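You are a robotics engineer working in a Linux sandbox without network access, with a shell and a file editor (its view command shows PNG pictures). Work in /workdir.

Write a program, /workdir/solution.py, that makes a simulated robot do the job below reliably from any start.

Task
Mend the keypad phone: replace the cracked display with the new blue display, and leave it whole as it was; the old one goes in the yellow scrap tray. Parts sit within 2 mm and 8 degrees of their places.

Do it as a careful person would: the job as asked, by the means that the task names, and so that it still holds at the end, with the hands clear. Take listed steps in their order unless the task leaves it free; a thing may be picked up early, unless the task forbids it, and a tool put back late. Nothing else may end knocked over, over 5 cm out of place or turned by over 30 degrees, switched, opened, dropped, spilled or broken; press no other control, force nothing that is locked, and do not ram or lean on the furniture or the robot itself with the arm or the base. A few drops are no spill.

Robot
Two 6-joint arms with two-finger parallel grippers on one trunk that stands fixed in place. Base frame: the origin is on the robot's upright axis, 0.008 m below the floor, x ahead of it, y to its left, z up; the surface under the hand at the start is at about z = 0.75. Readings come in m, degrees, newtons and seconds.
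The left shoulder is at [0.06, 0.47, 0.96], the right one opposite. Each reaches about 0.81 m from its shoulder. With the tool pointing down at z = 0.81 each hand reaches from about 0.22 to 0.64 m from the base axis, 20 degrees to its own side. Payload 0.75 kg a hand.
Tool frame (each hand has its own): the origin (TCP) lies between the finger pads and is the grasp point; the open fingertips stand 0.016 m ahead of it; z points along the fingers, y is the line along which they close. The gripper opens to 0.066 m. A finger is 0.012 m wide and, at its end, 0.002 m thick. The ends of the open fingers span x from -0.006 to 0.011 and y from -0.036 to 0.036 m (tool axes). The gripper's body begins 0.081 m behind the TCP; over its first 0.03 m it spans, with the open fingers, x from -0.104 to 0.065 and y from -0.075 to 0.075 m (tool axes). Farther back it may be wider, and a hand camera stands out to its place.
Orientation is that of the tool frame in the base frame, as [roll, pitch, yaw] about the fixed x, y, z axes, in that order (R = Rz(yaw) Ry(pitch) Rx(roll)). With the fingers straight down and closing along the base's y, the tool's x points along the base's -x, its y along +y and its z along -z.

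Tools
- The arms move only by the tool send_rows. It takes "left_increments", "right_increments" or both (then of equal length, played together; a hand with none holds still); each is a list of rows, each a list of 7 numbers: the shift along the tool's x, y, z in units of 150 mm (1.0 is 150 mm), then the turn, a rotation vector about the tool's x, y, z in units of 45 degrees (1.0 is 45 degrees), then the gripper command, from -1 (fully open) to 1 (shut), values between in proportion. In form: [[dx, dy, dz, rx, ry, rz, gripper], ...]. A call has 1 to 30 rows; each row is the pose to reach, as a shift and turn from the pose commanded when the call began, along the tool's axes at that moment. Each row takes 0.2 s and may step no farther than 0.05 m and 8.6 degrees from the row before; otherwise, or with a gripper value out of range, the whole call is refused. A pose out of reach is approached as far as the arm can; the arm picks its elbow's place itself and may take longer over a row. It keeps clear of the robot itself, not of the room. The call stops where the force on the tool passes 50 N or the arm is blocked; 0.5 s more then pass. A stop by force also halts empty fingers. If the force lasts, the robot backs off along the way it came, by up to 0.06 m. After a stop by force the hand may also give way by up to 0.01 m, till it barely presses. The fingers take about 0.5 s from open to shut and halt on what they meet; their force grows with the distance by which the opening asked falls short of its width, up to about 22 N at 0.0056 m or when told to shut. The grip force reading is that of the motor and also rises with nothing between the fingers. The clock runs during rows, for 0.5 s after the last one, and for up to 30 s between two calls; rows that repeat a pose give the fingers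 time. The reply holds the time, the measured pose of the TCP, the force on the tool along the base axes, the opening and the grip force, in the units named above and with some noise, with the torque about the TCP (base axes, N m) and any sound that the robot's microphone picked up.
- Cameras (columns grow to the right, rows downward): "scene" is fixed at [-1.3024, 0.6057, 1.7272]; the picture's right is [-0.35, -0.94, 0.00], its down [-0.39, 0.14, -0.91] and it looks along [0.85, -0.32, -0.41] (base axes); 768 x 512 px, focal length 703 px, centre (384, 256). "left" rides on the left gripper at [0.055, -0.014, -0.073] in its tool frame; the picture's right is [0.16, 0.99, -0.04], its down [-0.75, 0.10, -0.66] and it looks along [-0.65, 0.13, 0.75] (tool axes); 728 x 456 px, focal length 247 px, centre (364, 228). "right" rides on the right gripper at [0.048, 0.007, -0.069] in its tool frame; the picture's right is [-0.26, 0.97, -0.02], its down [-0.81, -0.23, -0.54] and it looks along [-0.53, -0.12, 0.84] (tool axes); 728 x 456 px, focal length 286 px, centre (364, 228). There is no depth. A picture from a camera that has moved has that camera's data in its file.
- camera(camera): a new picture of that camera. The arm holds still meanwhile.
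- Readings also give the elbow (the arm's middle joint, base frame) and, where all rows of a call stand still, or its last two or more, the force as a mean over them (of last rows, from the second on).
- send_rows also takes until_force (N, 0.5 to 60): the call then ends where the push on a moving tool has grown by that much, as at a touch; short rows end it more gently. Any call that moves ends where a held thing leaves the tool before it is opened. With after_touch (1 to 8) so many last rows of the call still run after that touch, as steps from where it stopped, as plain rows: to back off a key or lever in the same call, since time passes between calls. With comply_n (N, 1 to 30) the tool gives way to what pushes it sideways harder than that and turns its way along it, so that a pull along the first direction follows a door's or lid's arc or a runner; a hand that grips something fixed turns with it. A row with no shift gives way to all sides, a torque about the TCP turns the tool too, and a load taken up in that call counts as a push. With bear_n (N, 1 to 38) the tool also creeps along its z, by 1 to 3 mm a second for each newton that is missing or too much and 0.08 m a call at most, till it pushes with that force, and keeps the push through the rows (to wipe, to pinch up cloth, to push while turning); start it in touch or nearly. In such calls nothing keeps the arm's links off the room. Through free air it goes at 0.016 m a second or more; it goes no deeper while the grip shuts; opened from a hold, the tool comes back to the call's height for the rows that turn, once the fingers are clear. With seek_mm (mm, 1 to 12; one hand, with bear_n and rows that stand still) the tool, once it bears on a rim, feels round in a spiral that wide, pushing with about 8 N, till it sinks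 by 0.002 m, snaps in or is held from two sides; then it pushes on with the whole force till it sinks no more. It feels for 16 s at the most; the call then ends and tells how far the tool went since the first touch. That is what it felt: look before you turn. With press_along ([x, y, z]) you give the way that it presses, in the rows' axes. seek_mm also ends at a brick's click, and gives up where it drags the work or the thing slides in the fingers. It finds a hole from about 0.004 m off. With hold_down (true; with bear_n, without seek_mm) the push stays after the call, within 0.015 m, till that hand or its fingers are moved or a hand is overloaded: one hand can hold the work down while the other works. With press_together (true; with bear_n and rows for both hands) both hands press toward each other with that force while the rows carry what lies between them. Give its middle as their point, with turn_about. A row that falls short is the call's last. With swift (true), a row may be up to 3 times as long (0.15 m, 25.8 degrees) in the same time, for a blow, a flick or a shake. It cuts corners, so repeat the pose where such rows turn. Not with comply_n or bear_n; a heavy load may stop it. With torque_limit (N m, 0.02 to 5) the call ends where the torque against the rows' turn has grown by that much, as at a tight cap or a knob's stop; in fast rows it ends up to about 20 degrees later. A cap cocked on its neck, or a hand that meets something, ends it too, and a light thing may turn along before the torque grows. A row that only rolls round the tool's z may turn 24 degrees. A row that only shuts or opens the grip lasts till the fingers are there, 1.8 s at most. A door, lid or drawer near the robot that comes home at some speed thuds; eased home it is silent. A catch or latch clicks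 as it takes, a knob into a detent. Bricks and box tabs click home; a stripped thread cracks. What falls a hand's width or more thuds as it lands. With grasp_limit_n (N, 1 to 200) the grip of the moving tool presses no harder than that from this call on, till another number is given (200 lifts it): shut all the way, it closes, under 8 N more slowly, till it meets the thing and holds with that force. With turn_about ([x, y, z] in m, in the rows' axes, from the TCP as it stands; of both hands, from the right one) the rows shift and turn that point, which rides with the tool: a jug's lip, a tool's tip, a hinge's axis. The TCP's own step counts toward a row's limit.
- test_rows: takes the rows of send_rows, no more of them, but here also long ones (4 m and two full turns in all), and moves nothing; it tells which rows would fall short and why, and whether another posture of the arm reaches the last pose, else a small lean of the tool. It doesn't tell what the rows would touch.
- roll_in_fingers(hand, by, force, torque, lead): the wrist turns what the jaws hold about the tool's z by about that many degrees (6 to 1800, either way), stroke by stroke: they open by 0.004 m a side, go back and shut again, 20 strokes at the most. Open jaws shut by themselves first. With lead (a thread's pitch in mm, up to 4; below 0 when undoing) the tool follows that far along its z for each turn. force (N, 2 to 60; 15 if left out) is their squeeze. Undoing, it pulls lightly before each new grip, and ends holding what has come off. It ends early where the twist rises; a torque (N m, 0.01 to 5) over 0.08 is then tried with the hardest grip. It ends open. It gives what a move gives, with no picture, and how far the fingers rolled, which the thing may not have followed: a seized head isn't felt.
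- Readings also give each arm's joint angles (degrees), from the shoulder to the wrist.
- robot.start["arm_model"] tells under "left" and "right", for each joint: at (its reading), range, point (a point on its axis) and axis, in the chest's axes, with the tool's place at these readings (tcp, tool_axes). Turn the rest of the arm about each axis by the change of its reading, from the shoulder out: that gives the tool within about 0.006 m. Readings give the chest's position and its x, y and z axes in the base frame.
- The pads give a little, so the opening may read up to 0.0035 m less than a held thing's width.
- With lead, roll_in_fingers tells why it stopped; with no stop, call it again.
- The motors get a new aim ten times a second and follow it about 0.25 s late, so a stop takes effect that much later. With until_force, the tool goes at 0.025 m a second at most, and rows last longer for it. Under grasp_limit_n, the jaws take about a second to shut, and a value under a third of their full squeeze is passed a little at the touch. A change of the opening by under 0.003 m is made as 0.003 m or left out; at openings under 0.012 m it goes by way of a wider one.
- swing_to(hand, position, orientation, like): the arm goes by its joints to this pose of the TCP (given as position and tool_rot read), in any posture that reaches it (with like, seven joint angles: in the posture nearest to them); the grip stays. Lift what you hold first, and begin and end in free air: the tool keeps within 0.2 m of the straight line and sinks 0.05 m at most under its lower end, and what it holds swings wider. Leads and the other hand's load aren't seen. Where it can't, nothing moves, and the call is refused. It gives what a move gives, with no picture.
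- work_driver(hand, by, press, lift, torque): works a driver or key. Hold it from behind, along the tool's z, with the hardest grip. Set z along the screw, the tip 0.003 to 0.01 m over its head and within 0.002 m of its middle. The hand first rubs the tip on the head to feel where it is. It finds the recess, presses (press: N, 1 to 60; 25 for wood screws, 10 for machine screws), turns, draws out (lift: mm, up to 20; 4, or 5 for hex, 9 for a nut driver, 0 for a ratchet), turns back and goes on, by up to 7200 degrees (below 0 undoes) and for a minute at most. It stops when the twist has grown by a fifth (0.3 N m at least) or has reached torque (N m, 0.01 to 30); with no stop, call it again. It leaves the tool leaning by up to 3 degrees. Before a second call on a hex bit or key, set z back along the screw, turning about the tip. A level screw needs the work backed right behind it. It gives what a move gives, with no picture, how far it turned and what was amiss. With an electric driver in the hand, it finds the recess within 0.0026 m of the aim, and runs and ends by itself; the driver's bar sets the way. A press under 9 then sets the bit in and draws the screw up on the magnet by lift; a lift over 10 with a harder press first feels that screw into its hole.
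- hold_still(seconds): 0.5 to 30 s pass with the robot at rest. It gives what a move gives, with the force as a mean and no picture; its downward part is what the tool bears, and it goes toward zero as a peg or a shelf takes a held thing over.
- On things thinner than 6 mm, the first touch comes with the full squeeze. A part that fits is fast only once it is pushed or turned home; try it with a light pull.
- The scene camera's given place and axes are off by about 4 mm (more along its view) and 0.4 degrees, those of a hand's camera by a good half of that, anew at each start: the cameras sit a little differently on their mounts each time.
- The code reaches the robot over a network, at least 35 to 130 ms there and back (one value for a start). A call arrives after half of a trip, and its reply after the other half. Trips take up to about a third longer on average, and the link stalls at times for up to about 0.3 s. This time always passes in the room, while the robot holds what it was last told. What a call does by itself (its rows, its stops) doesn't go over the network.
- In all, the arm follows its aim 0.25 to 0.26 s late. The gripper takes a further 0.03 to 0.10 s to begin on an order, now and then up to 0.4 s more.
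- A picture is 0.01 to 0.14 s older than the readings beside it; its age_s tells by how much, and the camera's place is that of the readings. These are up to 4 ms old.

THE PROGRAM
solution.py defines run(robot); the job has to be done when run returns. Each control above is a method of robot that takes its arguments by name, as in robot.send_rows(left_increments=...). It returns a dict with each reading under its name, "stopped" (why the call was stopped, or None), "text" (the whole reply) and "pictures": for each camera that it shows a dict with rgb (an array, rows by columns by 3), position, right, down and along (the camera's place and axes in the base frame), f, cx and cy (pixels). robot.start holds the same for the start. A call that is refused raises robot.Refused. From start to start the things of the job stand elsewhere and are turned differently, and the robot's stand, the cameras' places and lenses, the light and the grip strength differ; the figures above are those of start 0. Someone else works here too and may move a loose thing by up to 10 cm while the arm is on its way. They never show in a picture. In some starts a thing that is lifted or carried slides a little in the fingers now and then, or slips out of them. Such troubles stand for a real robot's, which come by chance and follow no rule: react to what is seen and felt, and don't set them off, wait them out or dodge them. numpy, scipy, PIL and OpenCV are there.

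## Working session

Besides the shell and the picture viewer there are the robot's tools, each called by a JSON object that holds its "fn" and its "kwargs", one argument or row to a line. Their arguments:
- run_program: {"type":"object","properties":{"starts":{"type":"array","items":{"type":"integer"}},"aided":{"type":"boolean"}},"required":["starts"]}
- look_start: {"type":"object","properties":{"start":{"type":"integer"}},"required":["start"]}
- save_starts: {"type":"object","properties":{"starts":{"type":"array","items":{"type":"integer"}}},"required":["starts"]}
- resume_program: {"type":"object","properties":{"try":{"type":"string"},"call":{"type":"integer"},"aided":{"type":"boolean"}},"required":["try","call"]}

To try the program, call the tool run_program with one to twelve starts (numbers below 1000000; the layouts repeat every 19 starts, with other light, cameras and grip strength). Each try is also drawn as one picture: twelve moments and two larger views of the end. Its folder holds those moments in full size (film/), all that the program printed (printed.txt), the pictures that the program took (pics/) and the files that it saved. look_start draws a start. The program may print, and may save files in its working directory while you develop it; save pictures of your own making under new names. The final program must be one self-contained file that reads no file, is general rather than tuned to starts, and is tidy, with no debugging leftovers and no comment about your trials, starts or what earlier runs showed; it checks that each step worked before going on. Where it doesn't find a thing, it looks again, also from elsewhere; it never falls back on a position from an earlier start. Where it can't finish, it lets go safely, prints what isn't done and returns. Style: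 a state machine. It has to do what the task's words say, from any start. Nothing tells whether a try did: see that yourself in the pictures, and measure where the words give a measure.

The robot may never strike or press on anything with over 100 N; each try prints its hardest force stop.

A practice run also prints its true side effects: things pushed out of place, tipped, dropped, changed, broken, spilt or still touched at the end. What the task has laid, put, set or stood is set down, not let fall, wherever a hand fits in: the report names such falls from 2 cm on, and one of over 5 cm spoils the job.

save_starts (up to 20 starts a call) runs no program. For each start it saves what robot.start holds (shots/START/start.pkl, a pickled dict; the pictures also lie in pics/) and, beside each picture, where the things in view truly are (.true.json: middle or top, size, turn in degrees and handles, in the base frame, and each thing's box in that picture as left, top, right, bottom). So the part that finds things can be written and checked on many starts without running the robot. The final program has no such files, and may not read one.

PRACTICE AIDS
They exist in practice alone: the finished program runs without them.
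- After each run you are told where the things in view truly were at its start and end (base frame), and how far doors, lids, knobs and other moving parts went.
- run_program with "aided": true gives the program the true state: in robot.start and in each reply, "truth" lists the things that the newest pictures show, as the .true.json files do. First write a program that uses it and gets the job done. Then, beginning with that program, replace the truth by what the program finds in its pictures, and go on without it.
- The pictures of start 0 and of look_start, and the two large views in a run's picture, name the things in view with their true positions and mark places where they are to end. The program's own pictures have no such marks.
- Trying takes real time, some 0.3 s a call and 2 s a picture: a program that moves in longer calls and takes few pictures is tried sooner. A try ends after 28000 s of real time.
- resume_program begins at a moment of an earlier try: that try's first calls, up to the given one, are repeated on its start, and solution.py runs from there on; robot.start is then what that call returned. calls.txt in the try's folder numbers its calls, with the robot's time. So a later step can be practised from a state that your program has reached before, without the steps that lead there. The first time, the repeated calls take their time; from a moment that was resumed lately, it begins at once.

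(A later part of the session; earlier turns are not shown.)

{"fn": "run_program", "kwargs": {
  "starts": [1022,1023,1024,1025,1026,1027,1028,1029,1030,1031,1032,1033]
}}

```text
start 1022: the program ran to its end; ended at 866 s after 1110 calls; force stops 0; side effects: none; picture: runs/069_start1022/film.png
truly, at the start (base frame, m): new blue display middle [0.492, 0.034, 0.768], turned -89.0 degrees; white keypad middle [0.428, -0.128, 0.775], turned -95.0 degrees; keypad phone body middle [0.461, -0.13, 0.767], turned -95.0 degrees; steel display clamp middle [0.488, -0.133, 0.775], turned -95.0 degrees; red front cover middle [0.461, -0.13, 0.776], turned -95.0 degrees; cracked display middle [0.485, -0.133, 0.773], turned -95.0 degrees; scrap top [0.489, -0.248, 0.756], turned 179.0 degrees; yellow scrap tray middle [0.489, -0.248, 0.763], turned 179.0 degrees; spare part board middle [0.496, 0.032, 0.759], turned -69.0 degrees; brass thumb nut middle [0.443, 0.284, 0.768], turned -93.0 degrees; yellow screen adapter middle [0.526, 0.28, 0.77], turned -93.0 degrees
truly, at the end (base frame, m): new blue display middle [0.485, -0.133, 0.773], turned -95.0 degrees; gold mesh receiver middle [0.516, -0.136, 0.776], turned -95.0 degrees; white keypad middle [0.428, -0.128, 0.775], turned -95.0 degrees; keypad phone body middle [0.461, -0.13, 0.767], turned -95.0 degrees; steel display clamp middle [0.488, -0.133, 0.775], turned -95.0 degrees; red front cover middle [0.461, -0.13, 0.776], turned -95.0 degrees; cracked display middle [0.492, -0.247, 0.759], turned -17.0 degrees; scrap top [0.489, -0.248, 0.756], turned 179.0 degrees; brass thumb nut middle [0.443, 0.284, 0.768], turned -93.0 degrees; red power adapter middle [0.53, 0.36, 0.77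], turned -93.0 degrees; yellow scrap tray middle [0.489, -0.248, 0.763], turned 179.0 degrees; yellow screen adapter middle [0.526, 0.28, 0.77], turned -93.0 degrees; fixture parts board middle [0.528, 0.321, 0.759], turned -93.0 degrees; green radio board middle [0.617, 0.355, 0.768], turned -93.0 degrees; blue processor board middle [0.613, 0.276, 0.768], turned -93.0 degrees

start 1023: the program ran to its end; ended at 1121 s after 1091 calls; force stops 0; side effects: none; picture: runs/069_start1023/film.png
truly, at the start (base frame, m): new blue display middle [0.477, -0.081, 0.674], turned 42.0 degrees; white keypad middle [0.406, 0.079, 0.679], turned -90.0 degrees; keypad phone body middle [0.435, 0.079, 0.673], turned -90.0 degrees; red front cover middle [0.435, 0.079, 0.68], turned -90.0 degrees; cracked display middle [0.457, 0.079, 0.678], turned -90.0 degrees; scrap top [0.458, 0.22, 0.664], turned -97.0 degrees; yellow scrap tray middle [0.458, 0.22, 0.67], turned -97.0 degrees; brass thumb nut middle [0.394, 0.399, 0.675], turned -80.0 degrees; spare part board middle [0.482, -0.08, 0.666], turned -122.0 degrees; yellow screen adapter middle [0.471, 0.413, 0.677], turned -80.0 degrees; brass thumb nut middle [0.381, 0.471, 0.675], turned -80.0 degrees; fixture parts board middle [0.464, 0.45, 0.666], turned -80.0 degrees; leaflet middle [0.714, 0.193, 0.793], turned -92.0 degrees; blue processor board middle [0.551, 0.428, 0.675], turned -80.0 degrees; red power adapter middle [0.457, 0.485, 0.677], turned -80.0 degrees
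truly, at the end (base frame, m): 
Setback: the left arm was stopped: stopped in row 5 (left hand): the held thing left the tool; the commanded pose is now the measured one
Setback: the cracked display is not where it was
Setback: the cracked display is not where it was
Setback: the cracked display is not where it was
Setback: the cracked display is not where it was
Setback: the cracked display is not where it was
Setback: the cracked display is not where it was
Setback: the cracked display is not where it was
Setback: the cracked display is not where it was
Setback: the cracked display is not where it was
Setback: the cracked display is not where it was
Setback: the cracked display is not where it was
Setback: the cracked display is not where it was
Not done: cracked display in the scrap tray; new display in the phone; display clamp in the phone; receiver in the phone; keypad in the phone; front cover in the phone

start 1024: the program ran to its end; ended at 663 s after 1011 calls; force stops 0; side effects: none; picture: runs/069_start1024/film.png
truly, at the start (base frame, m): new blue display middle [0.358, -0.055, 0.771], turned 97.0 degrees; white keypad middle [0.377, 0.081, 0.779], turned -87.0 degrees; keypad phone body middle [0.409, 0.082, 0.771], turned -87.0 degrees; steel display clamp middle [0.436, 0.083, 0.778], turned -87.0 degrees; red front cover middle [0.409, 0.082, 0.78], turned -87.0 degrees; cracked display middle [0.433, 0.083, 0.777], turned -87.0 degrees; scrap top [0.447, 0.261, 0.759], turned -94.0 degrees; spare part board middle [0.356, -0.05, 0.762], turned -77.0 degrees; yellow scrap tray middle [0.447, 0.261, 0.766], turned -94.0 degrees; leaflet middle [0.678, 0.069, 0.904], turned -83.0 degrees; brass thumb nut middle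 [0.351, 0.456, 0.771], turned -52.0 degrees; yellow screen adapter middle [0.417, 0.509, 0.774], turned -52.0 degrees; brass thumb nut middle [0.3, 0.521, 0.771], turned -52.0 degrees
truly, at the end (base frame, m): new blue display middle [0.433, 0.083, 0.777], turned -87.0 degrees; white keypad middle [0.377, 0.081, 0.779], turned -87.0 degrees; keypad phone body middle [0.409, 0.082, 0.771], turned -87.0 degrees; steel display clamp middle [0.436, 0.083, 0.778], turned -87.0 degrees; red front cover middle [0.409, 0.082, 0.78], turned -87.0 degrees; cracked display middle [0.449, 0.261, 0.762], turned -92.0 degrees; scrap top [0.447, 0.261, 0.759], turned -94.0 degrees; brass thumb nut middle [0.3, 0.521, 0.771], turned -52.0 degrees; yellow scrap tray middle [0.447, 0.261, 0.766], turned -94.0 degrees; yellow screen adapter middle [0.417, 0.509, 0.774], turned -52.0 degrees; fixture parts board middle [0.391, 0.542, 0.762], turned -52.0 degrees; red power adapter middle [0.367, 0.573, 0.774], turned -52.0 degrees; blue processor board middle [0.487, 0.564, 0.772], turned -52.0 degrees; green radio board middle [0.437, 0.629, 0.772], turned -52.0 degrees; spare part board middle [0.356, -0.05, 0.762], turned -77.0 degrees

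start 1025: the program ran to its end; ended at 877 s after 1247 calls; force stops 0; side effects: none; picture: runs/069_start1025/film.png
truly, at the start (base frame, m): new blue display middle [0.379, -0.256, 0.756], turned 103.0 degrees; white keypad middle [0.36, -0.094, 0.764], turned -96.0 degrees; keypad phone body middle [0.391, -0.098, 0.756], turned -96.0 degrees; red front cover middle [0.391, -0.098, 0.765], turned -96.0 degrees; cracked display middle [0.414, -0.1, 0.762], turned -96.0 degrees; scrap top [0.436, 0.096, 0.745], turned -100.0 degrees; spare part board middle [0.376, -0.256, 0.746], turned -103.0 degrees; yellow scrap tray middle [0.436, 0.096, 0.752], turned -100.0 degrees; leaflet middle [0.668, -0.09, 0.882], turned -88.0 degrees; brass thumb nut middle [0.344, 0.331, 0.755], turned -89.0 degrees; yellow screen adapter middle [0.428, 0.333, 0.757], turned -89.0 degrees
truly, at the end (base frame, m): new blue display middle [0.414, -0.1, 0.762], turned -96.0 degrees; white keypad middle [0.36, -0.095, 0.764], turned -96.0 degrees; keypad phone body middle [0.391, -0.098, 0.756], turned -96.0 degrees; steel display clamp middle [0.416, -0.1, 0.763], turned -96.0 degrees; red front cover middle [0.391, -0.098, 0.765], turned -96.0 degrees; cracked display middle [0.437, 0.095, 0.747], turned -100.0 degrees; scrap top [0.436, 0.096, 0.745], turned -100.0 degrees; brass thumb nut middle [0.343, 0.402, 0.755], turned -89.0 degrees; yellow screen adapter middle [0.428, 0.333, 0.757], turned -89.0 degrees; red power adapter middle [0.427, 0.404, 0.757], turned -89.0 degrees; spare part board middle [0.376, -0.256, 0.746], turned -103.0 degrees; fixture parts board middle [0.428, 0.369, 0.747], turned -89.0 degrees; blue processor board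 middle [0.517, 0.335, 0.757], turned -89.0 degrees; green radio board middle [0.515, 0.406, 0.757], turned -89.0 degrees; board test fixture middle [0.451, 0.561, 0.766], turned -99.0 degrees; yellow scrap tray middle [0.436, 0.096, 0.752], turned -100.0 degrees
Setback: the fingers didn't get hold of the display clamp

start 1026: the program ran to its end; ended at 833 s after 1155 calls; force stops 0; side effects: none; picture: runs/069_start1026/film.png
truly, at the start (base frame, m): new blue display middle [0.4, -0.235, 0.766], turned 83.0 degrees; white keypad middle [0.35, -0.061, 0.775], turned -88.0 degrees; keypad phone body middle [0.381, -0.06, 0.766], turned -88.0 degrees; steel display clamp middle [0.406, -0.059, 0.774], turned -88.0 degrees; red front cover middle [0.381, -0.06, 0.776], turned -88.0 degrees; cracked display middle [0.404, -0.059, 0.772], turned -88.0 degrees; scrap top [0.406, 0.135, 0.754], turned -101.0 degrees; yellow scrap tray middle [0.406, 0.135, 0.762], turned -101.0 degrees; spare part board middle [0.401, -0.233, 0.756], turned -100.0 degrees; leaflet middle [0.615, -0.121, 0.9], turned -98.0 degrees; brass thumb nut middle [0.29, 0.352, 0.765], turned -84.0 degrees; yellow screen adapter middle [0.372, 0.361, 0.768], turned -84.0 degrees; blue processor board middle [0.459, 0.371, 0.766], turned -84.0 degrees; fixture parts board middle [0.368, 0.404, 0.756], turned -84.0 degrees
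truly, at the end (base frame, m): new blue display middle [0.404, -0.059, 0.772], turned -88.0 degrees; white keypad middle [0.35, -0.061, 0.775], turned -88.0 degrees; keypad phone body middle [0.381, -0.06, 0.766], turned -88.0 degrees; steel display clamp middle [0.406, -0.059, 0.774], turned -88.0 degrees; red front cover middle [0.381, -0.06, 0.776], turned -88.0 degrees; cracked display middle [0.409, 0.133, 0.757], turned -100.0 degrees; scrap top [0.407, 0.134, 0.754], turned -101.0 degrees; brass thumb nut middle [0.29, 0.352, 0.765], turned -84.0 degrees; yellow screen adapter middle [0.372, 0.361, 0.768], turned -84.0 degrees; brass thumb nut middle [0.281, 0.436, 0.765], turned -84.0 degrees; red power adapter middle [0.363, 0.445, 0.768], turned -84.0 degrees; fixture parts board middle [0.368, 0.404, 0.756], turned -84.0 degrees; blue processor board middle [0.459, 0.371, 0.766], turned -84.0 degrees; spare part board middle [0.401, -0.233, 0.756], turned -100.0 degrees; green radio board middle [0.449, 0.454, 0.766], turned -84.0 degrees; board test fixture middle [0.356, 0.596, 0.779], turned -76.0 degrees
Setback: the keypad sits askew

start 1027: the program ran to its end; ended at 783 s after 1084 calls; force stops 0; side effects: none; picture: runs/069_start1027/film.png
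truly, at the start (base frame, m): new blue display middle [0.503, -0.13, 0.761], turned -80.0 degrees; white keypad middle [0.444, 0.073, 0.766], turned -89.0 degrees; keypad phone body middle [0.475, 0.073, 0.758], turned -89.0 degrees; red front cover middle [0.475, 0.073, 0.767], turned -89.0 degrees; cracked display middle [0.498, 0.074, 0.764], turned -89.0 degrees; scrap top [0.494, 0.24, 0.748], turned -91.0 degrees; yellow scrap tray middle [0.494, 0.24, 0.756], turned -91.0 degrees; yellow screen adapter middle [0.442, 0.483, 0.762], turned -148.0 degrees; green radio board middle [0.551, 0.454, 0.76], turned -148.0 degrees; fixture parts board middle [0.475, 0.504, 0.751], turned -148.0 degrees; brass thumb nut middle [0.4, 0.55, 0.759], turned -148.0 degrees; spare part board middle [0.504, -0.132, 0.751], turned -88.0 degrees; red power adapter middle [0.507, 0.524, 0.762], turned -148.0 degrees; brass thumb nut middle [0.465, 0.59, 0.759], turned -148.0 degrees
truly, at the end (base frame, m): new blue display middle [0.498, 0.074, 0.764], turned -89.0 degrees; white keypad middle [0.444, 0.073, 0.766], turned -89.0 degrees; keypad phone body middle [0.475, 0.073, 0.758], turned -89.0 degrees; steel display clamp middle [0.5, 0.074, 0.766], turned -89.0 degrees; red front cover middle [0.475, 0.073, 0.767], turned -90.0 degrees; cracked display middle [0.497, 0.239, 0.751], turned -92.0 degrees; scrap top [0.494, 0.24, 0.748], turned -91.0 degrees; yellow screen adapter middle [0.442, 0.483, 0.762], turned -148.0 degrees; brass thumb nut middle [0.4, 0.55, 0.759], turned -148.0 degrees; fixture parts board middle [0.475, 0.504, 0.751], turned -148.0 degrees; yellow scrap tray middle [0.494, 0.24, 0.756], turned -91.0 degrees; red power adapter middle [0.507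, 0.524, 0.762], turned -148.0 degrees; green radio board middle [0.551, 0.454, 0.76], turned -148.0 degrees; brass thumb nut middle [0.465, 0.59, 0.759], turned -148.0 degrees; spare part board middle [0.504, -0.132, 0.751], turned -88.0 degrees

start 1028: the program ran to its end; ended at 884 s after 1188 calls; force stops 0; side effects: none; picture: runs/069_start1028/film.png
truly, at the start (base frame, m): new blue display middle [0.382, -0.184, 0.69], turned 92.0 degrees; white keypad middle [0.357, -0.025, 0.697], turned -97.0 degrees; keypad phone body middle [0.386, -0.028, 0.689], turned -97.0 degrees; steel display clamp middle [0.409, -0.031, 0.696], turned -97.0 degrees; red front cover middle [0.386, -0.028, 0.698], turned -97.0 degrees; cracked display middle [0.406, -0.031, 0.695], turned -97.0 degrees; scrap top [0.423, 0.126, 0.679], turned -87.0 degrees; spare part board middle [0.386, -0.181, 0.681], turned -92.0 degrees; yellow scrap tray middle [0.423, 0.126, 0.686], turned -87.0 degrees; leaflet middle [0.632, -0.02, 0.795], turned -102.0 degrees; yellow screen adapter middle [0.413, 0.35, 0.691], turned -108.0 degrees; blue processor board middle [0.492, 0.325, 0.689], turned -108.0 degrees; brass thumb nut middle [0.338, 0.374, 0.689], turned -108.0 degrees; fixture parts board middle [0.423, 0.382, 0.681], turned -108.0 degrees; red power adapter middle [0.433, 0.412, 0.691], turned -108.0 degrees
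truly, at the end (base frame, m): new blue display middle [0.406, -0.031, 0.695], turned -97.0 degrees; white keypad middle [0.358, -0.024, 0.697], turned -97.0 degrees; keypad phone body middle [0.386, -0.028, 0.689], turned -97.0 degrees; steel display clamp middle [0.409, -0.031, 0.696], turned -97.0 degrees; red front cover middle [0.386, -0.028, 0.698], turned -97.0 degrees; cracked display middle [0.425, 0.124, 0.681], turned -84.0 degrees; scrap top [0.423, 0.126, 0.679], turned -87.0 degrees; yellow screen adapter middle [0.413, 0.35, 0.691], turned -108.0 degrees; fixture parts board middle [0.423, 0.382, 0.681], turned -108.0 degrees; blue processor board middle [0.492, 0.325, 0.689], turned -108.0 degrees; spare part board middle [0.386, -0.181, 0.681], turned -92.0 degrees; board test fixture middle [0.457, 0.537, 0.7], turned -95.0 degrees; yellow scrap tray middle [0.423, 0.126, 0.686], turned -87.0 degrees
Setback: the new display sits askew

start 1029: the program ran to its end; ended at 847 s after 1180 calls; force stops 0; side effects: none; picture: runs/069_start1029/film.png
truly, at the start (base frame, m): new blue display middle [0.397, -0.268, 0.699], turned -62.0 degrees; white keypad middle [0.409, -0.084, 0.705], turned -96.0 degrees; keypad phone body middle [0.437, -0.087, 0.698], turned -96.0 degrees; steel display clamp middle [0.46, -0.09, 0.704], turned -96.0 degrees; red front cover middle [0.437, -0.087, 0.705], turned -96.0 degrees; cracked display middle [0.457, -0.09, 0.703], turned -96.0 degrees; scrap top [0.494, 0.075, 0.689], turned -98.0 degrees; spare part board middle [0.397, -0.265, 0.691], turned -85.0 degrees; yellow scrap tray middle [0.494, 0.075, 0.695], turned -98.0 degrees; brass thumb nut middle [0.379, 0.289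, 0.698], turned -103.0 degrees; leaflet middle [0.687, -0.082, 0.802], turned -99.0 degrees; yellow screen adapter middle [0.446, 0.274, 0.7], turned -103.0 degrees; blue processor board middle [0.518, 0.258, 0.698], turned -103.0 degrees; fixture parts board middle [0.454, 0.308, 0.691], turned -103.0 degrees; brass thumb nut middle [0.393, 0.355, 0.698], turned -103.0 degrees; red power adapter middle [0.461, 0.34, 0.7], turned -103.0 degrees
truly, at the end (base frame, m): new blue display middle [0.458, -0.089, 0.703], turned -96.0 degrees; white keypad middle [0.409, -0.084, 0.705], turned -96.0 degrees; keypad phone body middle [0.437, -0.087, 0.698], turned -96.0 degrees; steel display clamp middle [0.46, -0.09, 0.704], turned -96.0 degrees; red front cover middle [0.437, -0.087, 0.705], turned -96.0 degrees; cracked display middle [0.495, 0.074, 0.691], turned -116.0 degrees; scrap top [0.494, 0.075, 0.689], turned -98.0 degrees; brass thumb nut middle [0.393, 0.355, 0.698], turned -103.0 degrees; brass thumb nut middle [0.379, 0.289, 0.698], turned -103.0 degrees; spare part board middle [0.397, -0.265, 0.691], turned -85.0 degrees; red power adapter middle [0.461, 0.34, 0.7], turned -103.0 degrees; yellow screen adapter middle [0.446, 0.274, 0.7], turned -103.0 degrees; fixture parts board middle [0.454, 0.308, 0.691], turned -103.0 degrees; green radio board middle [0.532, 0.324, 0.698], turned -103.0 degrees; blue processor board middle [0.518, 0.258, 0.698], turned -103.0 degrees; board test fixture middle [0.522, 0.456, 0.708], turned -96.0 degrees

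start 1030: the program ran to its end; ended at 764 s after 1096 calls; force stops 0; side effects: none; picture: runs/069_start1030/film.png
truly, at the start (base frame, m): new blue display middle [0.508, 0.267, 0.766], turned -78.0 degrees; white keypad middle [0.441, 0.093, 0.773], turned -87.0 degrees; keypad phone body middle [0.471, 0.094, 0.765], turned -87.0 degrees; steel display clamp middle [0.495, 0.095, 0.773], turned -87.0 degrees; red front cover middle [0.471, 0.094, 0.774], turned -87.0 degrees; cracked display middle [0.493, 0.095, 0.771], turned -87.0 degrees; scrap top [0.439, -0.102, 0.755], turned -63.0 degrees; yellow scrap tray middle [0.439, -0.102, 0.762], turned -63.0 degrees; spare part board middle [0.51, 0.268, 0.757], turned -60.0 degrees; brass thumb nut middle [0.374, 0.477, 0.766], turned -88.0 degrees; yellow screen adapter middle [0.454, 0.479, 0.768], turned -88.0 degrees; blue processor board middle [0.538, 0.482, 0.766], turned -88.0 degrees; fixture parts board middle [0.453, 0.516, 0.757], turned -88.0 degrees; brass thumb nut middle [0.371, 0.548, 0.766], turned -88.0 degrees; red power adapter middle [0.452, 0.551, 0.768], turned -88.0 degrees; leaflet middle [0.7, 0.171, 0.877], turned -85.0 degrees
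truly, at the end (base frame, m): new blue display middle [0.493, 0.095, 0.771], turned -87.0 degrees; white keypad middle [0.441, 0.092, 0.773], turned -87.0 degrees; keypad phone body middle [0.471, 0.094, 0.765], turned -87.0 degrees; steel display clamp middle [0.495, 0.095, 0.773], turned -87.0 degrees; red front cover middle [0.471, 0.094, 0.774], turned -87.0 degrees; cracked display middle [0.442, -0.099, 0.757], turned -61.0 degrees; scrap top [0.44, -0.101, 0.755], turned -63.0 degrees; yellow screen adapter middle [0.454, 0.479, 0.768], turned -88.0 degrees; brass thumb nut middle [0.371, 0.548, 0.766], turned -88.0 degrees; spare part board middle [0.51, 0.268, 0.757], turned -60.0 degrees; fixture parts board middle [0.453, 0.516, 0.757], turned -88.0 degrees; red power adapter middle [0.452, 0.551, 0.768], turned -88.0 degrees; blue processor board middle [0.538, 0.482, 0.766], turned -88.0 degrees; yellow scrap tray middle [0.44, -0.101, 0.762], turned -63.0 degrees; green radio board middle [0.536, 0.554, 0.766], turned -88.0 degrees

start 1031: the program ran to its end; ended at 742 s after 1101 calls; force stops 0; side effects: none; picture: runs/069_start1031/film.png
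truly, at the start (base frame, m): new blue display middle [0.442, -0.316, 0.77], turned -106.0 degrees; white keypad middle [0.388, -0.109, 0.779], turned -92.0 degrees; keypad phone body middle [0.419, -0.11, 0.771], turned -92.0 degrees; steel display clamp middle [0.444, -0.11, 0.778], turned -92.0 degrees; red front cover middle [0.419, -0.11, 0.78], turned -92.0 degrees; cracked display middle [0.441, -0.11, 0.777], turned -92.0 degrees; scrap top [0.473, 0.061, 0.758], turned -75.0 degrees; yellow scrap tray middle [0.473, 0.061, 0.766], turned -75.0 degrees; brass thumb nut middle [0.364, 0.277, 0.769], turned -89.0 degrees; spare part board middle [0.447, -0.315, 0.761], turned -111.0 degrees; yellow screen adapter middle [0.442, 0.278, 0.772], turned -89.0 degrees; leaflet middle [0.643, -0.206, 0.899], turned -91.0 degrees; blue processor board middle [0.525, 0.28, 0.769], turned -89.0 degrees; fixture parts board middle [0.441, 0.319, 0.761], turned -89.0 degrees; brass thumb nut middle [0.362, 0.357, 0.769], turned -89.0 degrees; red power adapter middle [0.441, 0.358, 0.772], turned -89.0 degrees
truly, at the end (base frame, m): new blue display middle [0.442, -0.11, 0.777], turned -92.0 degrees; white keypad middle [0.387, -0.109, 0.779], turned -92.0 degrees; keypad phone body middle [0.419, -0.11, 0.771], turned -92.0 degrees; steel display clamp middle [0.444, -0.11, 0.778], turned -92.0 degrees; red front cover middle [0.419, -0.11, 0.78], turned -92.0 degrees; cracked display middle [0.473, 0.061, 0.761], turned -89.0 degrees; scrap top [0.473, 0.061, 0.758], turned -75.0 degrees; brass thumb nut middle [0.362, 0.357, 0.769], turned -89.0 degrees; brass thumb nut middle [0.364, 0.277, 0.769], turned -89.0 degrees; yellow screen adapter middle [0.442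, 0.278, 0.772], turned -89.0 degrees; fixture parts board middle [0.441, 0.319, 0.761], turned -89.0 degrees; spare part board middle [0.447, -0.315, 0.761], turned -111.0 degrees; board test fixture middle [0.444, 0.502, 0.782], turned -93.0 degrees; blue processor board middle [0.525, 0.28, 0.769], turned -89.0 degrees; leaflet middle [0.643, -0.206, 0.899], turned -91.0 degrees; black nest plate middle [0.362, 0.693, 0.77], turned -92.0 degrees

start 1032: the program ran to its end; ended at 707 s after 991 calls; force stops 0; side effects: none; picture: runs/069_start1032/film.png
truly, at the start (base frame, m): new blue display middle [0.333, -0.042, 0.676], turned -117.0 degrees; white keypad middle [0.335, 0.093, 0.682], turned -88.0 degrees; keypad phone body middle [0.362, 0.094, 0.674], turned -88.0 degrees; steel display clamp middle [0.385, 0.095, 0.681], turned -88.0 degrees; red front cover middle [0.362, 0.094, 0.683], turned -88.0 degrees; cracked display middle [0.383, 0.095, 0.68], turned -88.0 degrees; scrap top [0.366, 0.276, 0.665], turned -85.0 degrees; spare part board middle [0.339, -0.043, 0.667], turned -102.0 degrees; yellow scrap tray middle [0.366, 0.276, 0.672], turned -85.0 degrees; leaflet middle [0.544, -0.026, 0.786], turned -88.0 degrees; blue processor board middle [0.385, 0.481, 0.675], turned -88.0 degrees; yellow screen adapter middle [0.314, 0.479, 0.676], turned -88.0 degrees; brass thumb nut middle [0.246, 0.477, 0.675], turned -88.0 degrees; fixture parts board middle [0.312, 0.515, 0.667], turned -88.0 degrees; green radio board middle [0.383, 0.552, 0.675], turned -88.0 degrees; red power adapter middle [0.311, 0.55, 0.676], turned -88.0 degrees
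truly, at the end (base frame, m): new blue display middle [0.383, 0.095, 0.68], turned -88.0 degrees; white keypad middle [0.335, 0.093, 0.682], turned -88.0 degrees; keypad phone body middle [0.362, 0.094, 0.674], turned -88.0 degrees; steel display clamp middle [0.385, 0.095, 0.681], turned -88.0 degrees; red front cover middle [0.362, 0.094, 0.683], turned -88.0 degrees; cracked display middle [0.368, 0.276, 0.667], turned -79.0 degrees; scrap top [0.366, 0.276, 0.665], turned -85.0 degrees; yellow scrap tray middle [0.366, 0.276, 0.672], turned -85.0 degrees; blue processor board middle [0.385, 0.481, 0.675], turned -88.0 degrees; fixture parts board middle [0.312, 0.515, 0.667], turned -88.0 degrees; red power adapter middle [0.311, 0.55, 0.676], turned -88.0 degrees; green radio board middle [0.383, 0.552, 0.675], turned -88.0 degrees; spare part board middle [0.339, -0.043, 0.667], turned -102.0 degrees; board test fixture middle [0.334, 0.686, 0.685], turned -68.0 degrees; leaflet middle [0.544, -0.026, 0.786], turned -88.0 degrees

start 1033: the program ran to its end; ended at 776 s after 1017 calls; force stops 0; side effects: none; picture: runs/069_start1033/film.png
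truly, at the start (base frame, m): new blue display middle [0.404, -0.278, 0.714], turned 137.0 degrees; white keypad middle [0.444, -0.082, 0.72], turned -89.0 degrees; keypad phone body middle [0.472, -0.082, 0.713], turned -89.0 degrees; red front cover middle [0.472, -0.082, 0.72], turned -89.0 degrees; cracked display middle [0.492, -0.081, 0.718], turned -89.0 degrees; scrap top [0.488, 0.056, 0.703], turned -100.0 degrees; yellow scrap tray middle [0.488, 0.056, 0.71], turned -100.0 degrees; spare part board middle [0.408, -0.282, 0.705], turned -55.0 degrees; brass thumb nut middle [0.387, 0.255, 0.714], turned -88.0 degrees; yellow screen adapter middle [0.461, 0.257, 0.715], turned -88.0 degrees; blue processor board middle [0.539, 0.259, 0.714], turned -88.0 degrees; brass thumb nut middle [0.384, 0.332, 0.714], turned -88.0 degrees; fixture parts board middle [0.46, 0.296, 0.706], turned -88.0 degrees; red power adapter middle [0.459, 0.334, 0.715], turned -88.0 degrees
truly, at the end (base frame, m): new blue display middle [0.493, -0.082, 0.718], turned -89.0 degrees; white keypad middle [0.445, -0.082, 0.72], turned -89.0 degrees; keypad phone body middle [0.472, -0.082, 0.713], turned -89.0 degrees; red front cover middle [0.472, -0.082, 0.72], turned -89.0 degrees; cracked display middle [0.49, 0.054, 0.706], turned -116.0 degrees; scrap top [0.488, 0.055, 0.703], turned -100.0 degrees; brass thumb nut middle [0.384, 0.332, 0.714], turned -88.0 degrees; brass thumb nut middle [0.387, 0.255, 0.714], turned -88.0 degrees; red power adapter middle [0.459, 0.334, 0.715], turned -88.0 degrees; spare part board middle [0.408, -0.282, 0.705], turned -55.0 degrees; yellow screen adapter middle [0.461, 0.257, 0.715], turned -88.0 degrees; fixture parts board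 middle [0.46, 0.296, 0.706], turned -88.0 degrees; board test fixture middle [0.478, 0.485, 0.724], turned -98.0 degrees; green radio board middle [0.536, 0.336, 0.714], turned -88.0 degrees; blue processor board middle [0.539, 0.259, 0.714], turned -88.0 degrees; black nest plate middle [0.393, 0.666, 0.715], turned -92.0 degrees
```

```bash
cd /workdir && cp solution.py final_069.py && cp -r src src_069; ls runs/069_start1023 runs/069_start1023/pics | head -150 | tr '\n' ' '; grep -n "left the tool" runs/069_start1023/calls.txt | head; cat dev/pv.py dev/cl.sh
```

```text
runs/069_start1023: calls.txt film film.png pics printed.txt solution.py  runs/069_start1023/pics: 000_left.json 000_left.png 000_right.json 000_right.png 000_scene.json 000_scene.png 001_left.json 001_left.png 010_right.json 010_right.png 013_right.json 013_right.png 017_right.json 017_right.png 020_right.json 020_right.png 023_right.json 023_right.png 027_right.json 027_right.png 030_right.json 030_right.png 033_right.json 033_right.png 042_left.json 042_left.png 045_left.json 045_left.png 049_left.json 049_left.png 052_left.json 052_left.png 055_left.json 055_left.png 059_left.json 059_left.png 062_left.json 062_left.png 065_left.json 065_left.png 069_left.json 069_left.png 072_left.json 072_left.png 076_left.json 076_left.png 084_right.json 084_right.png 087_right.json 087_right.png 090_right.json 090_right.png 1000_right.json 1000_right.png 1003_right.json 1003_right.png 1013_left.json 1013_left.png 1018_left.json 1018_left.png 101_left.json 101_left.png 1021_left.json 1021_left.png 1024_left.json 1024_left.png 1027_left.json 1027_left.png 1030_left.json 1030_left.png 1033_left.json 1033_left.png 1040_right.json 1040_right.png 1043_right.json 1043_right.png 1046_right.json 1046_right.png 1056_left.json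 1056_left.png 1061_left.json 1061_left.png 1064_left.json 1064_left.png 1067_left.json 1067_left.png 1070_left.json 1070_left.png 1073_left.json 1073_left.png 1076_left.json 1076_left.png 1083_right.json 1083_right.png 1086_right.json 1086_right.png 1089_right.json 1089_right.png 1099_left.json 1099_left.png 1104_left.json 1104_left.png 1107_left.json 1107_left.png 1110_left.json 1110_left.png 1113_left.json 1113_left.png 1116_left.json 1116_left.png 1119_left.json 1119_left.png 1126_right.json 1126_right.png 1129_right.json 1129_right.png 1132_right.json 1132_right.png 1142_left.json 1142_left.png 116_left.json 116_left.png 251_left.json 251_left.png 258_left.json 258_left.png 297_left.json 297_left.png 303_left.json 303_left.png 360_left.json 360_left.png 390_left.json 390_left.png 395_left.json 395_left.png 530_left.json 530_left.png 535_left.json 535_left.png 561_left.json # pv.py RUN size cols n.. : contact sheet of the program's n-th pictures (centre crop, turned 180)
import sys,glob,cv2,numpy as np
fs=sorted([f for f in glob.glob(f'/workdir/runs/{sys.argv[1]}/pics/*.png') if '/000_' not in f],key=lambda f:int(f.split('/')[-1].split('_')[0]))
w,cols=int(sys.argv[2]),int(sys.argv[3]); ims=[]; ns=[]
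for a in sys.argv[4:]: ns+=range(int(a.split('-')[0]),int(a.split('-')[-1])+1)
for n in ns:
    im=cv2.imread(fs[n])[::-1,::-1][60:456,166:562]; im=cv2.resize(np.uint8(255*(im/255)**0.75),(w,w),interpolation=cv2.INTER_AREA)
    cv2.putText(im,'%d %s'%(n,fs[n].split('/')[-1][:-4]),(3,12),0,0.4,(0,255,255),1,cv2.LINE_AA); ims.append(im)
while len(ims)%cols: ims.append(ims[0]*0)
cv2.imwrite('/workdir/tmp/m0.png',np.vstack([np.hstack(ims[i:i+cols]) for i in range(0,len(ims),cols)]))
#!/bin/bash
# cl.sh RUN n1 n2 : calls between the n1-th and n2-th picture
awk -v a=$2 -v b=$3 '$4=="camera"{n++} n>a&&(n<=b||(n==b+1&&$4=="camera"))&&$4!="test_rows"{printf "%s:%.1f%s ",$1,$2-p,substr($4,1,1)} {p=$2} END{print ""}' /workdir/runs/$1/calls.txt
```

View /workdir/runs/069_start1023/film.png

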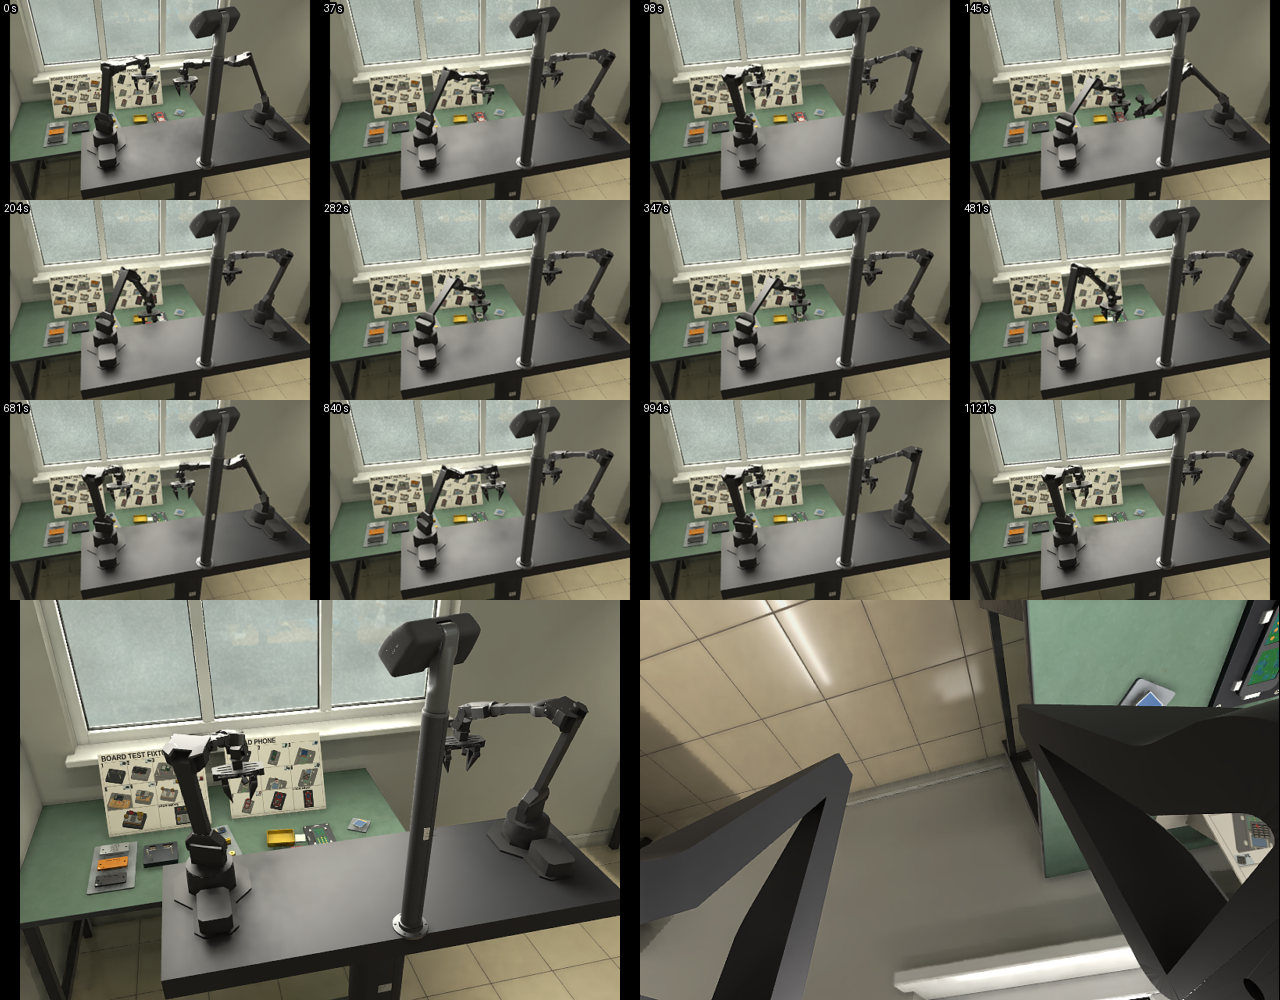

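```bash
cd /workdir && python dev/pv.py 069_start1023 400 3 33-38 && ls runs/069_start1023/pics/*.png | grep -v /000_ | sed 's/.*\///' | sort -n | sed -n 31,50p | tr '\n' ' '
```

```text
390_left.png 395_left.png 530_left.png 535_left.png 561_left.png 570_left.png 613_left.png 616_left.png 619_left.png 622_left.png 625_left.png 629_left.png 638_right.png 641_right.png 644_right.png 654_left.png 659_left.png 662_left.png 666_left.png 669_left.png 
```

View /workdir/tmp/m0.png

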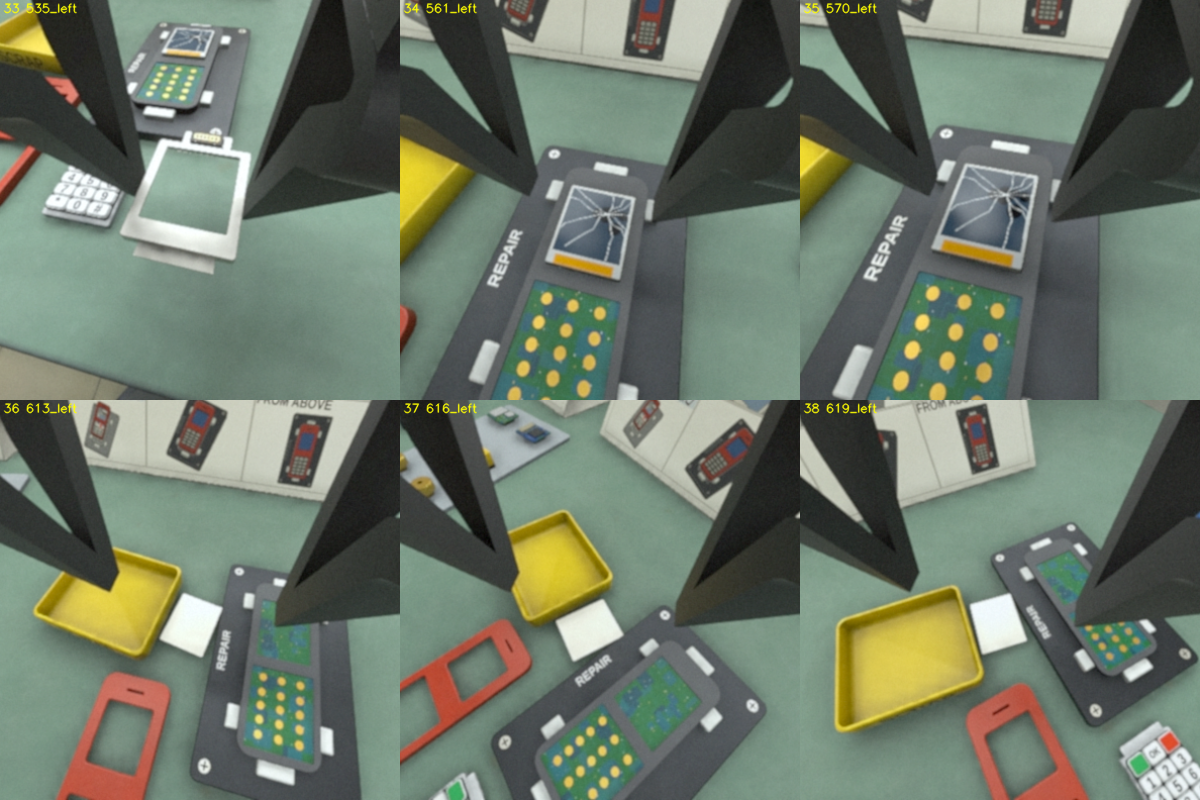

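```bash
cd /workdir && cat src/b_shapes.py && cat dev/hook.py | head -90 && cat dev/x8.py
```

```text
# ---------------------------------------------------------------- what the things look like
# Proportions in nominal mm; the true size is measured anew each time. A thing's frame lies
# in the middle of its top, with x toward the earpiece and z up.

# Weights on log(red, green, blue) that rise from a mark's surroundings to the mark.
RED = (1.3, -1.3, 0.0)
GREEN = (-1.6, 1.6, 0.0)
BLUE = (-1.3, 0.0, 1.3)
NAVY = (-2.4, 0.0, 1.2)
GOLD = (1.3, 0.0, -1.3)
MESH = (1.8, 0.0, -0.8)
PALE = (2.4, -1.2, 0.0)
WHITE = (1.6, -1.8, 1.4)
DARK = (-0.8, -0.8, -0.8)
BLACK = (1.0, -2.5, 0.0)


class Outline:
    """A rounded rectangle. With a wall it is a solid (> 0) or a hole (< 0) that deep."""

    def __init__(self, x, y, z, length, width, radius, hue, wall=0.0):
        angles = (np.arange(4)[:, None] + np.linspace(0, 1, 7)).ravel() * np.pi / 2
        outward = np.stack([np.cos(angles), np.sin(angles), 0 * angles], 1)
        corners = np.repeat([(1, 1, 0), (-1, 1, 0), (-1, -1, 0), (1, -1, 0)], 7, axis=0)
        ring = corners * [length / 2 - radius, width / 2 - radius, 0] + radius * outward + [x, y, z]
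        closed = np.hstack([ring, outward])[np.r_[:len(ring), 0]]
        way = np.r_[0, np.cumsum(norm(np.diff(closed[:, :3], axis=0), axis=1))]
        count = 2 * int(np.sqrt(length + width) * 2.2)
        stops = (np.arange(count) + 0.5) * way[-1] / count
        samples = np.stack([np.interp(stops, way, column) for column in closed.T], 1)
        self.points, self.outward = samples[:, :3] * MM, samples[:, 3:]
        self.ring, self.hue, self.wall = ring * MM, hue, wall * MM


def disc(x, y, z, radius, hue):
    return Outline(x, y, z, 2 * radius, 2 * radius, radius, hue)


def less(hue):
    return tuple(-weight for weight in hue)


class Shape:
    """Points along edges that show in a picture."""

    def __init__(self, points, along, hues, walls):
        self.points, self.along, self.hues, self.walls = points, along, hues, walls

    @classmethod
    def of(cls, outlines):
        counts = [len(o.points) for o in outlines]
        return cls(np.vstack([o.points for o in outlines]),
                   np.cross([0, 0, 1], np.vstack([o.outward for o in outlines])),
                   np.repeat([o.hue for o in outlines], counts, axis=0),
                   np.repeat([o.wall for o in outlines], counts))

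    def fields(self):
        return self.points, self.along, self.hues, self.walls

    def __add__(self, other):
        return Shape(*map(np.concatenate, zip(self.fields(), other.fields())))

    def __getitem__(self, chosen):
        return Shape(*(field[chosen] for field in self.fields()))

    def scaled(self, scale):
        return Shape(self.points * scale, self.along, self.hues, self.walls * scale[2])

    def moved(self, frame):
        return Shape(carried(frame, self.points), self.along @ frame[:3, :3].T, self.hues, self.walls)

    def seen_from(self, eye):
        """The edge points: at the foot of each wall that faces the eye, else at its top."""
        facing = np.sum((eye[..., None, :] - self.points) * np.cross(self.along, [0, 0, 1]), -1)
        return self.points - ((facing * self.walls > 0) * np.abs(self.walls))[..., None] * [0, 0, 1]



# ======== DEV ONLY ========
import pickle, traceback, time
np.set_printoptions(precision=2, suppress=True, linewidth=200)
import builtins
DEVLOG=open('dev.txt','w')
def print(*a,**k):
    builtins.print(*a,file=DEVLOG,flush=True)
    if a and str(a[0]).startswith(('Setback','Not done','calls')): builtins.print(*a)
class Rec:
    def __init__(s,r): s.r=r; s.start=r.start; s.Refused=r.Refused; s.calls=[('start',{},s.slim(r.start))]; s.T={}; s.fits=[]; s.note(r.start); s.t0=time.time()
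    def slim(s,rep):
        if not rep.get('pictures'): rep={k:v for k,v in rep.items() if k!='truth'}
        return {k:({c:{a:b for a,b in p.items() if a!='rgb'} for c,p in v.items()} if k=='pictures' else v) for k,v in rep.items()}
    def note(s,rep):
        if rep.get('pictures'):
            for t in rep.get('truth') or []: s.T[t['name']]=t
    def __getattr__(s,n):
        def f(**kw):
            rep=getattr(s.r,n)(**kw); s.calls.append((n,kw,s.slim(rep))); s.note(rep)
            if n=='test_rows' and 'every row is' not in rep['text']: print('      test',rep['text'][:200])
            if rep.get('heard') or rep.get('stopped'): print('      #%d'%(len(s.calls)-1),'heard',rep.get('heard'),'stopped',rep.get('stopped'),[s.calls[-3][2].get(k[:-11]+'_contact_force') for k in kw if 'incr' in k])
            return rep
        return f
def fmt(g): return '['+' '.join(f'{x:.1f}' for x in g[:3]/MM)+' | '+' '.join(f'{x:.1f}' for x in g[3:]/DEG)+']'
def truths(*names):
    for n,t in REC.T.items():
        if any(k in n for k in names) and 'centre' in t: print('      truth',n,t['centre'],t['yaw'],t['tilt'],t['foot_top_z'])
def dbg(t,a,h): print('        .',len(REC.calls)-1,t,'%.1f'%(h/MM),fmt(gap(a.goal,a.hand)),a.force)
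def dbg_fit(t,g,s): print('    #%d'%(len(REC.calls)-1),t,fmt(gap(np.eye(4),inv(g)@s.frame)),'view %.2f match %.2f'%(s.in_view,s.matched)); [f for f in REC.fits if f['frame'] is s.frame][-1]['use']=t
def enc(J,v):
    if isinstance(v,Pinch): return ("@pinch",)+tuple(v)
    if isinstance(v,Arm): return ('@arm',v.name)
    if isinstance(v,Part): return ('@part',J.parts.index(v))
    if isinstance(v,enum.Enum): return ('@enum',type(v).__name__,v.name)
    if isinstance(v,Table): return ('@table',v.height,np.packbits(v.bare),v.yellow.astype(np.int8))
    if isinstance(v,(list,tuple)): return type(v)(enc(J,x) for x in v)
    return v
def snapshot(J,s):
    return dict(state=s.name,job={k:enc(J,v) for k,v in vars(J).items() if k not in('robot','closed')},parts=[{k:v for k,v in vars(p).items() if k in('frame','seat','upright','depth','grasp_at','to_turn','tried')} for p in J.parts],
        arms={a.name:{k:copy.deepcopy(v) for k,v in vars(a).items() if k not in('robot','other')} for a in J.arms})
def restore(blob):
    import zlib,base64
    start,call,S=pickle.loads(zlib.decompress(base64.b64decode(blob))); REC.start=start; REC.calls=[('start',{},start)]+[('skipped',{},{})]*call
    J=Job(REC); J.set_scale(S['job']['scale']); arms={a.name:a for a in J.arms}; parts=J.parts
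    def dec(v):
        if isinstance(v,tuple) and v and isinstance(v[0],str):
            if v[0]=='@pinch': return Pinch(*v[1:])
            if v[0]=='@arm': return arms[v[1]]
            if v[0]=='@part': return parts[v[1]]
            if v[0]=='@enum': return globals()[v[1]][v[2]]
            if v[0]=='@table': t=Table(v[1]); t.bare=np.unpackbits(v[2])[:t.bare.size].reshape(t.bare.shape)>0; t.yellow=v[3]*1.0; return t
        return type(v)(dec(x) for x in v) if isinstance(v,(list,tuple)) else v
    vars(J).update({k:dec(v) for k,v in S['job'].items()})
    for p,d in zip(parts,S['parts']): vars(p).update(d)
    for n,d in S['arms'].items(): vars(arms[n]).update(d)
    for a in J.arms: a.sounds=J.sounds
    J.resumed=State[S['state']]
    return J,State[S['state']]
def dbg_state(J,s):
    print('#%d'%(len(REC.calls)-1),s.name,J.todo[0][0].name if J.todo else ''); REC.extra.setdefault('snaps',{}).setdefault(len(REC.calls)-1,snapshot(J,s))
    if STOP and STOP(J,s): raise KeyboardInterrupt
STOP=None
def dbg_map(J):
    REC.extra.setdefault('maps',[]).append((J.table.bare.copy(),J.table.yellow.astype(np.int8)))
    if J.tray is not None: print('    tray',origin_of(J.tray)/MM,round(yaw_of(J.tray)/DEG))
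_vi=View.__init__; _vf=View.fit
def vi(s,arm,p):
    global LASTVIEW
    _vi(s,arm,p); s.call=len(REC.calls)-1; LASTVIEW=s
def vf(s,shape,guess,spread,*a):
    r=_vf(s,shape,guess,spread,*a); REC.fits.append(dict(call=s.call,arm=s.arm.name,cal=s.arm.calibration,base=s.arm.base,opening=s.opening,joints=s.joints,shape=[np.float32(f) for f in shape.fields()],guess=guess,spread=spread,frame=r.frame,in_view=r.in_view,matched=r.matched,tag=getattr(shape,'tag',''))); return r
View.__init__=vi; View.fit=vf
def run(robot):
    global REC
    REC=Rec(robot); REC.extra={}
    try: main(REC)
    except KeyboardInterrupt: pass
    except Exception as e: traceback.print_exc(file=DEVLOG); builtins.print('CRASH',repr(e))
    print('calls',len(REC.calls),'pictures',sum(c[0]=='camera' for c in REC.calls),'real s',round(time.time()-REC.t0))
    pickle.dump(dict(calls=REC.calls,fits=REC.fits,**REC.extra),open('log.pkl','wb'))
# full job with parts dropped at random points of their carries
CHANCE=0.35
def dropper(J,seed):
    rng=np.random.default_rng(seed); S=dict(left=None,done=set())
    travel=Job.travel; send=Arm.send
    def tr(s,goal,*a,**k):
        if s.holding() and len(s.todo) not in S['done']:
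            S['done'].add(len(s.todo))
            if rng.random()<CHANCE: S['left']=int(rng.integers(3,10+norm(gap(s.arm.hand,goal)[:3])/0.02))
        travel(s,goal,*a,**k)
    def sd(s,hands,aim):
        if S['left'] is None or s is not J.arm: return send(s,hands,aim)
        if S['left']>=min(len(hands),24):
            S['left']=max(S['left']-len(hands),0); return send(s,hands,aim)
        k=S['left']; S['left']=None
        hs=np.array((list(hands)+[hands[-1]]*2)[:k+2]); hs=np.concatenate([hs,hs[-1:],hs[-1:]])
        rows=s.rows(s.forward(s.aim),hs)
        for r in list(rows.values())[0][k:]: r[6]=1-2*(s.opening+8*MM)/FULL_OPENING
        rep=s.robot.send_rows(**rows); s.read(rep); s.listen(rep); s.aim=s.solve(hs[-1],s.joints)
        s.look(); print('  DROP #%d'%(len(REC.calls)-1),J.part.name,'at',origin_of(inv(J.phone)@s.hand)/MM); truths(J.part.name[-6:] if J.part not in (J.old,J.new) else J.part.name[:3])
        s.grip=1-2*s.opening/FULL_OPENING; s.go(shift(z=8*MM)@s.hand); s.set_fingers(0)
        raise Setback('dropped')
    Job.travel=tr; Arm.send=sd
def main(robot):
    J=Job(robot); dropper(J,int(abs(robot.start['left_position'][0])*1e4+robot.start['pictures']['left']['f']*100)); J.run()
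```

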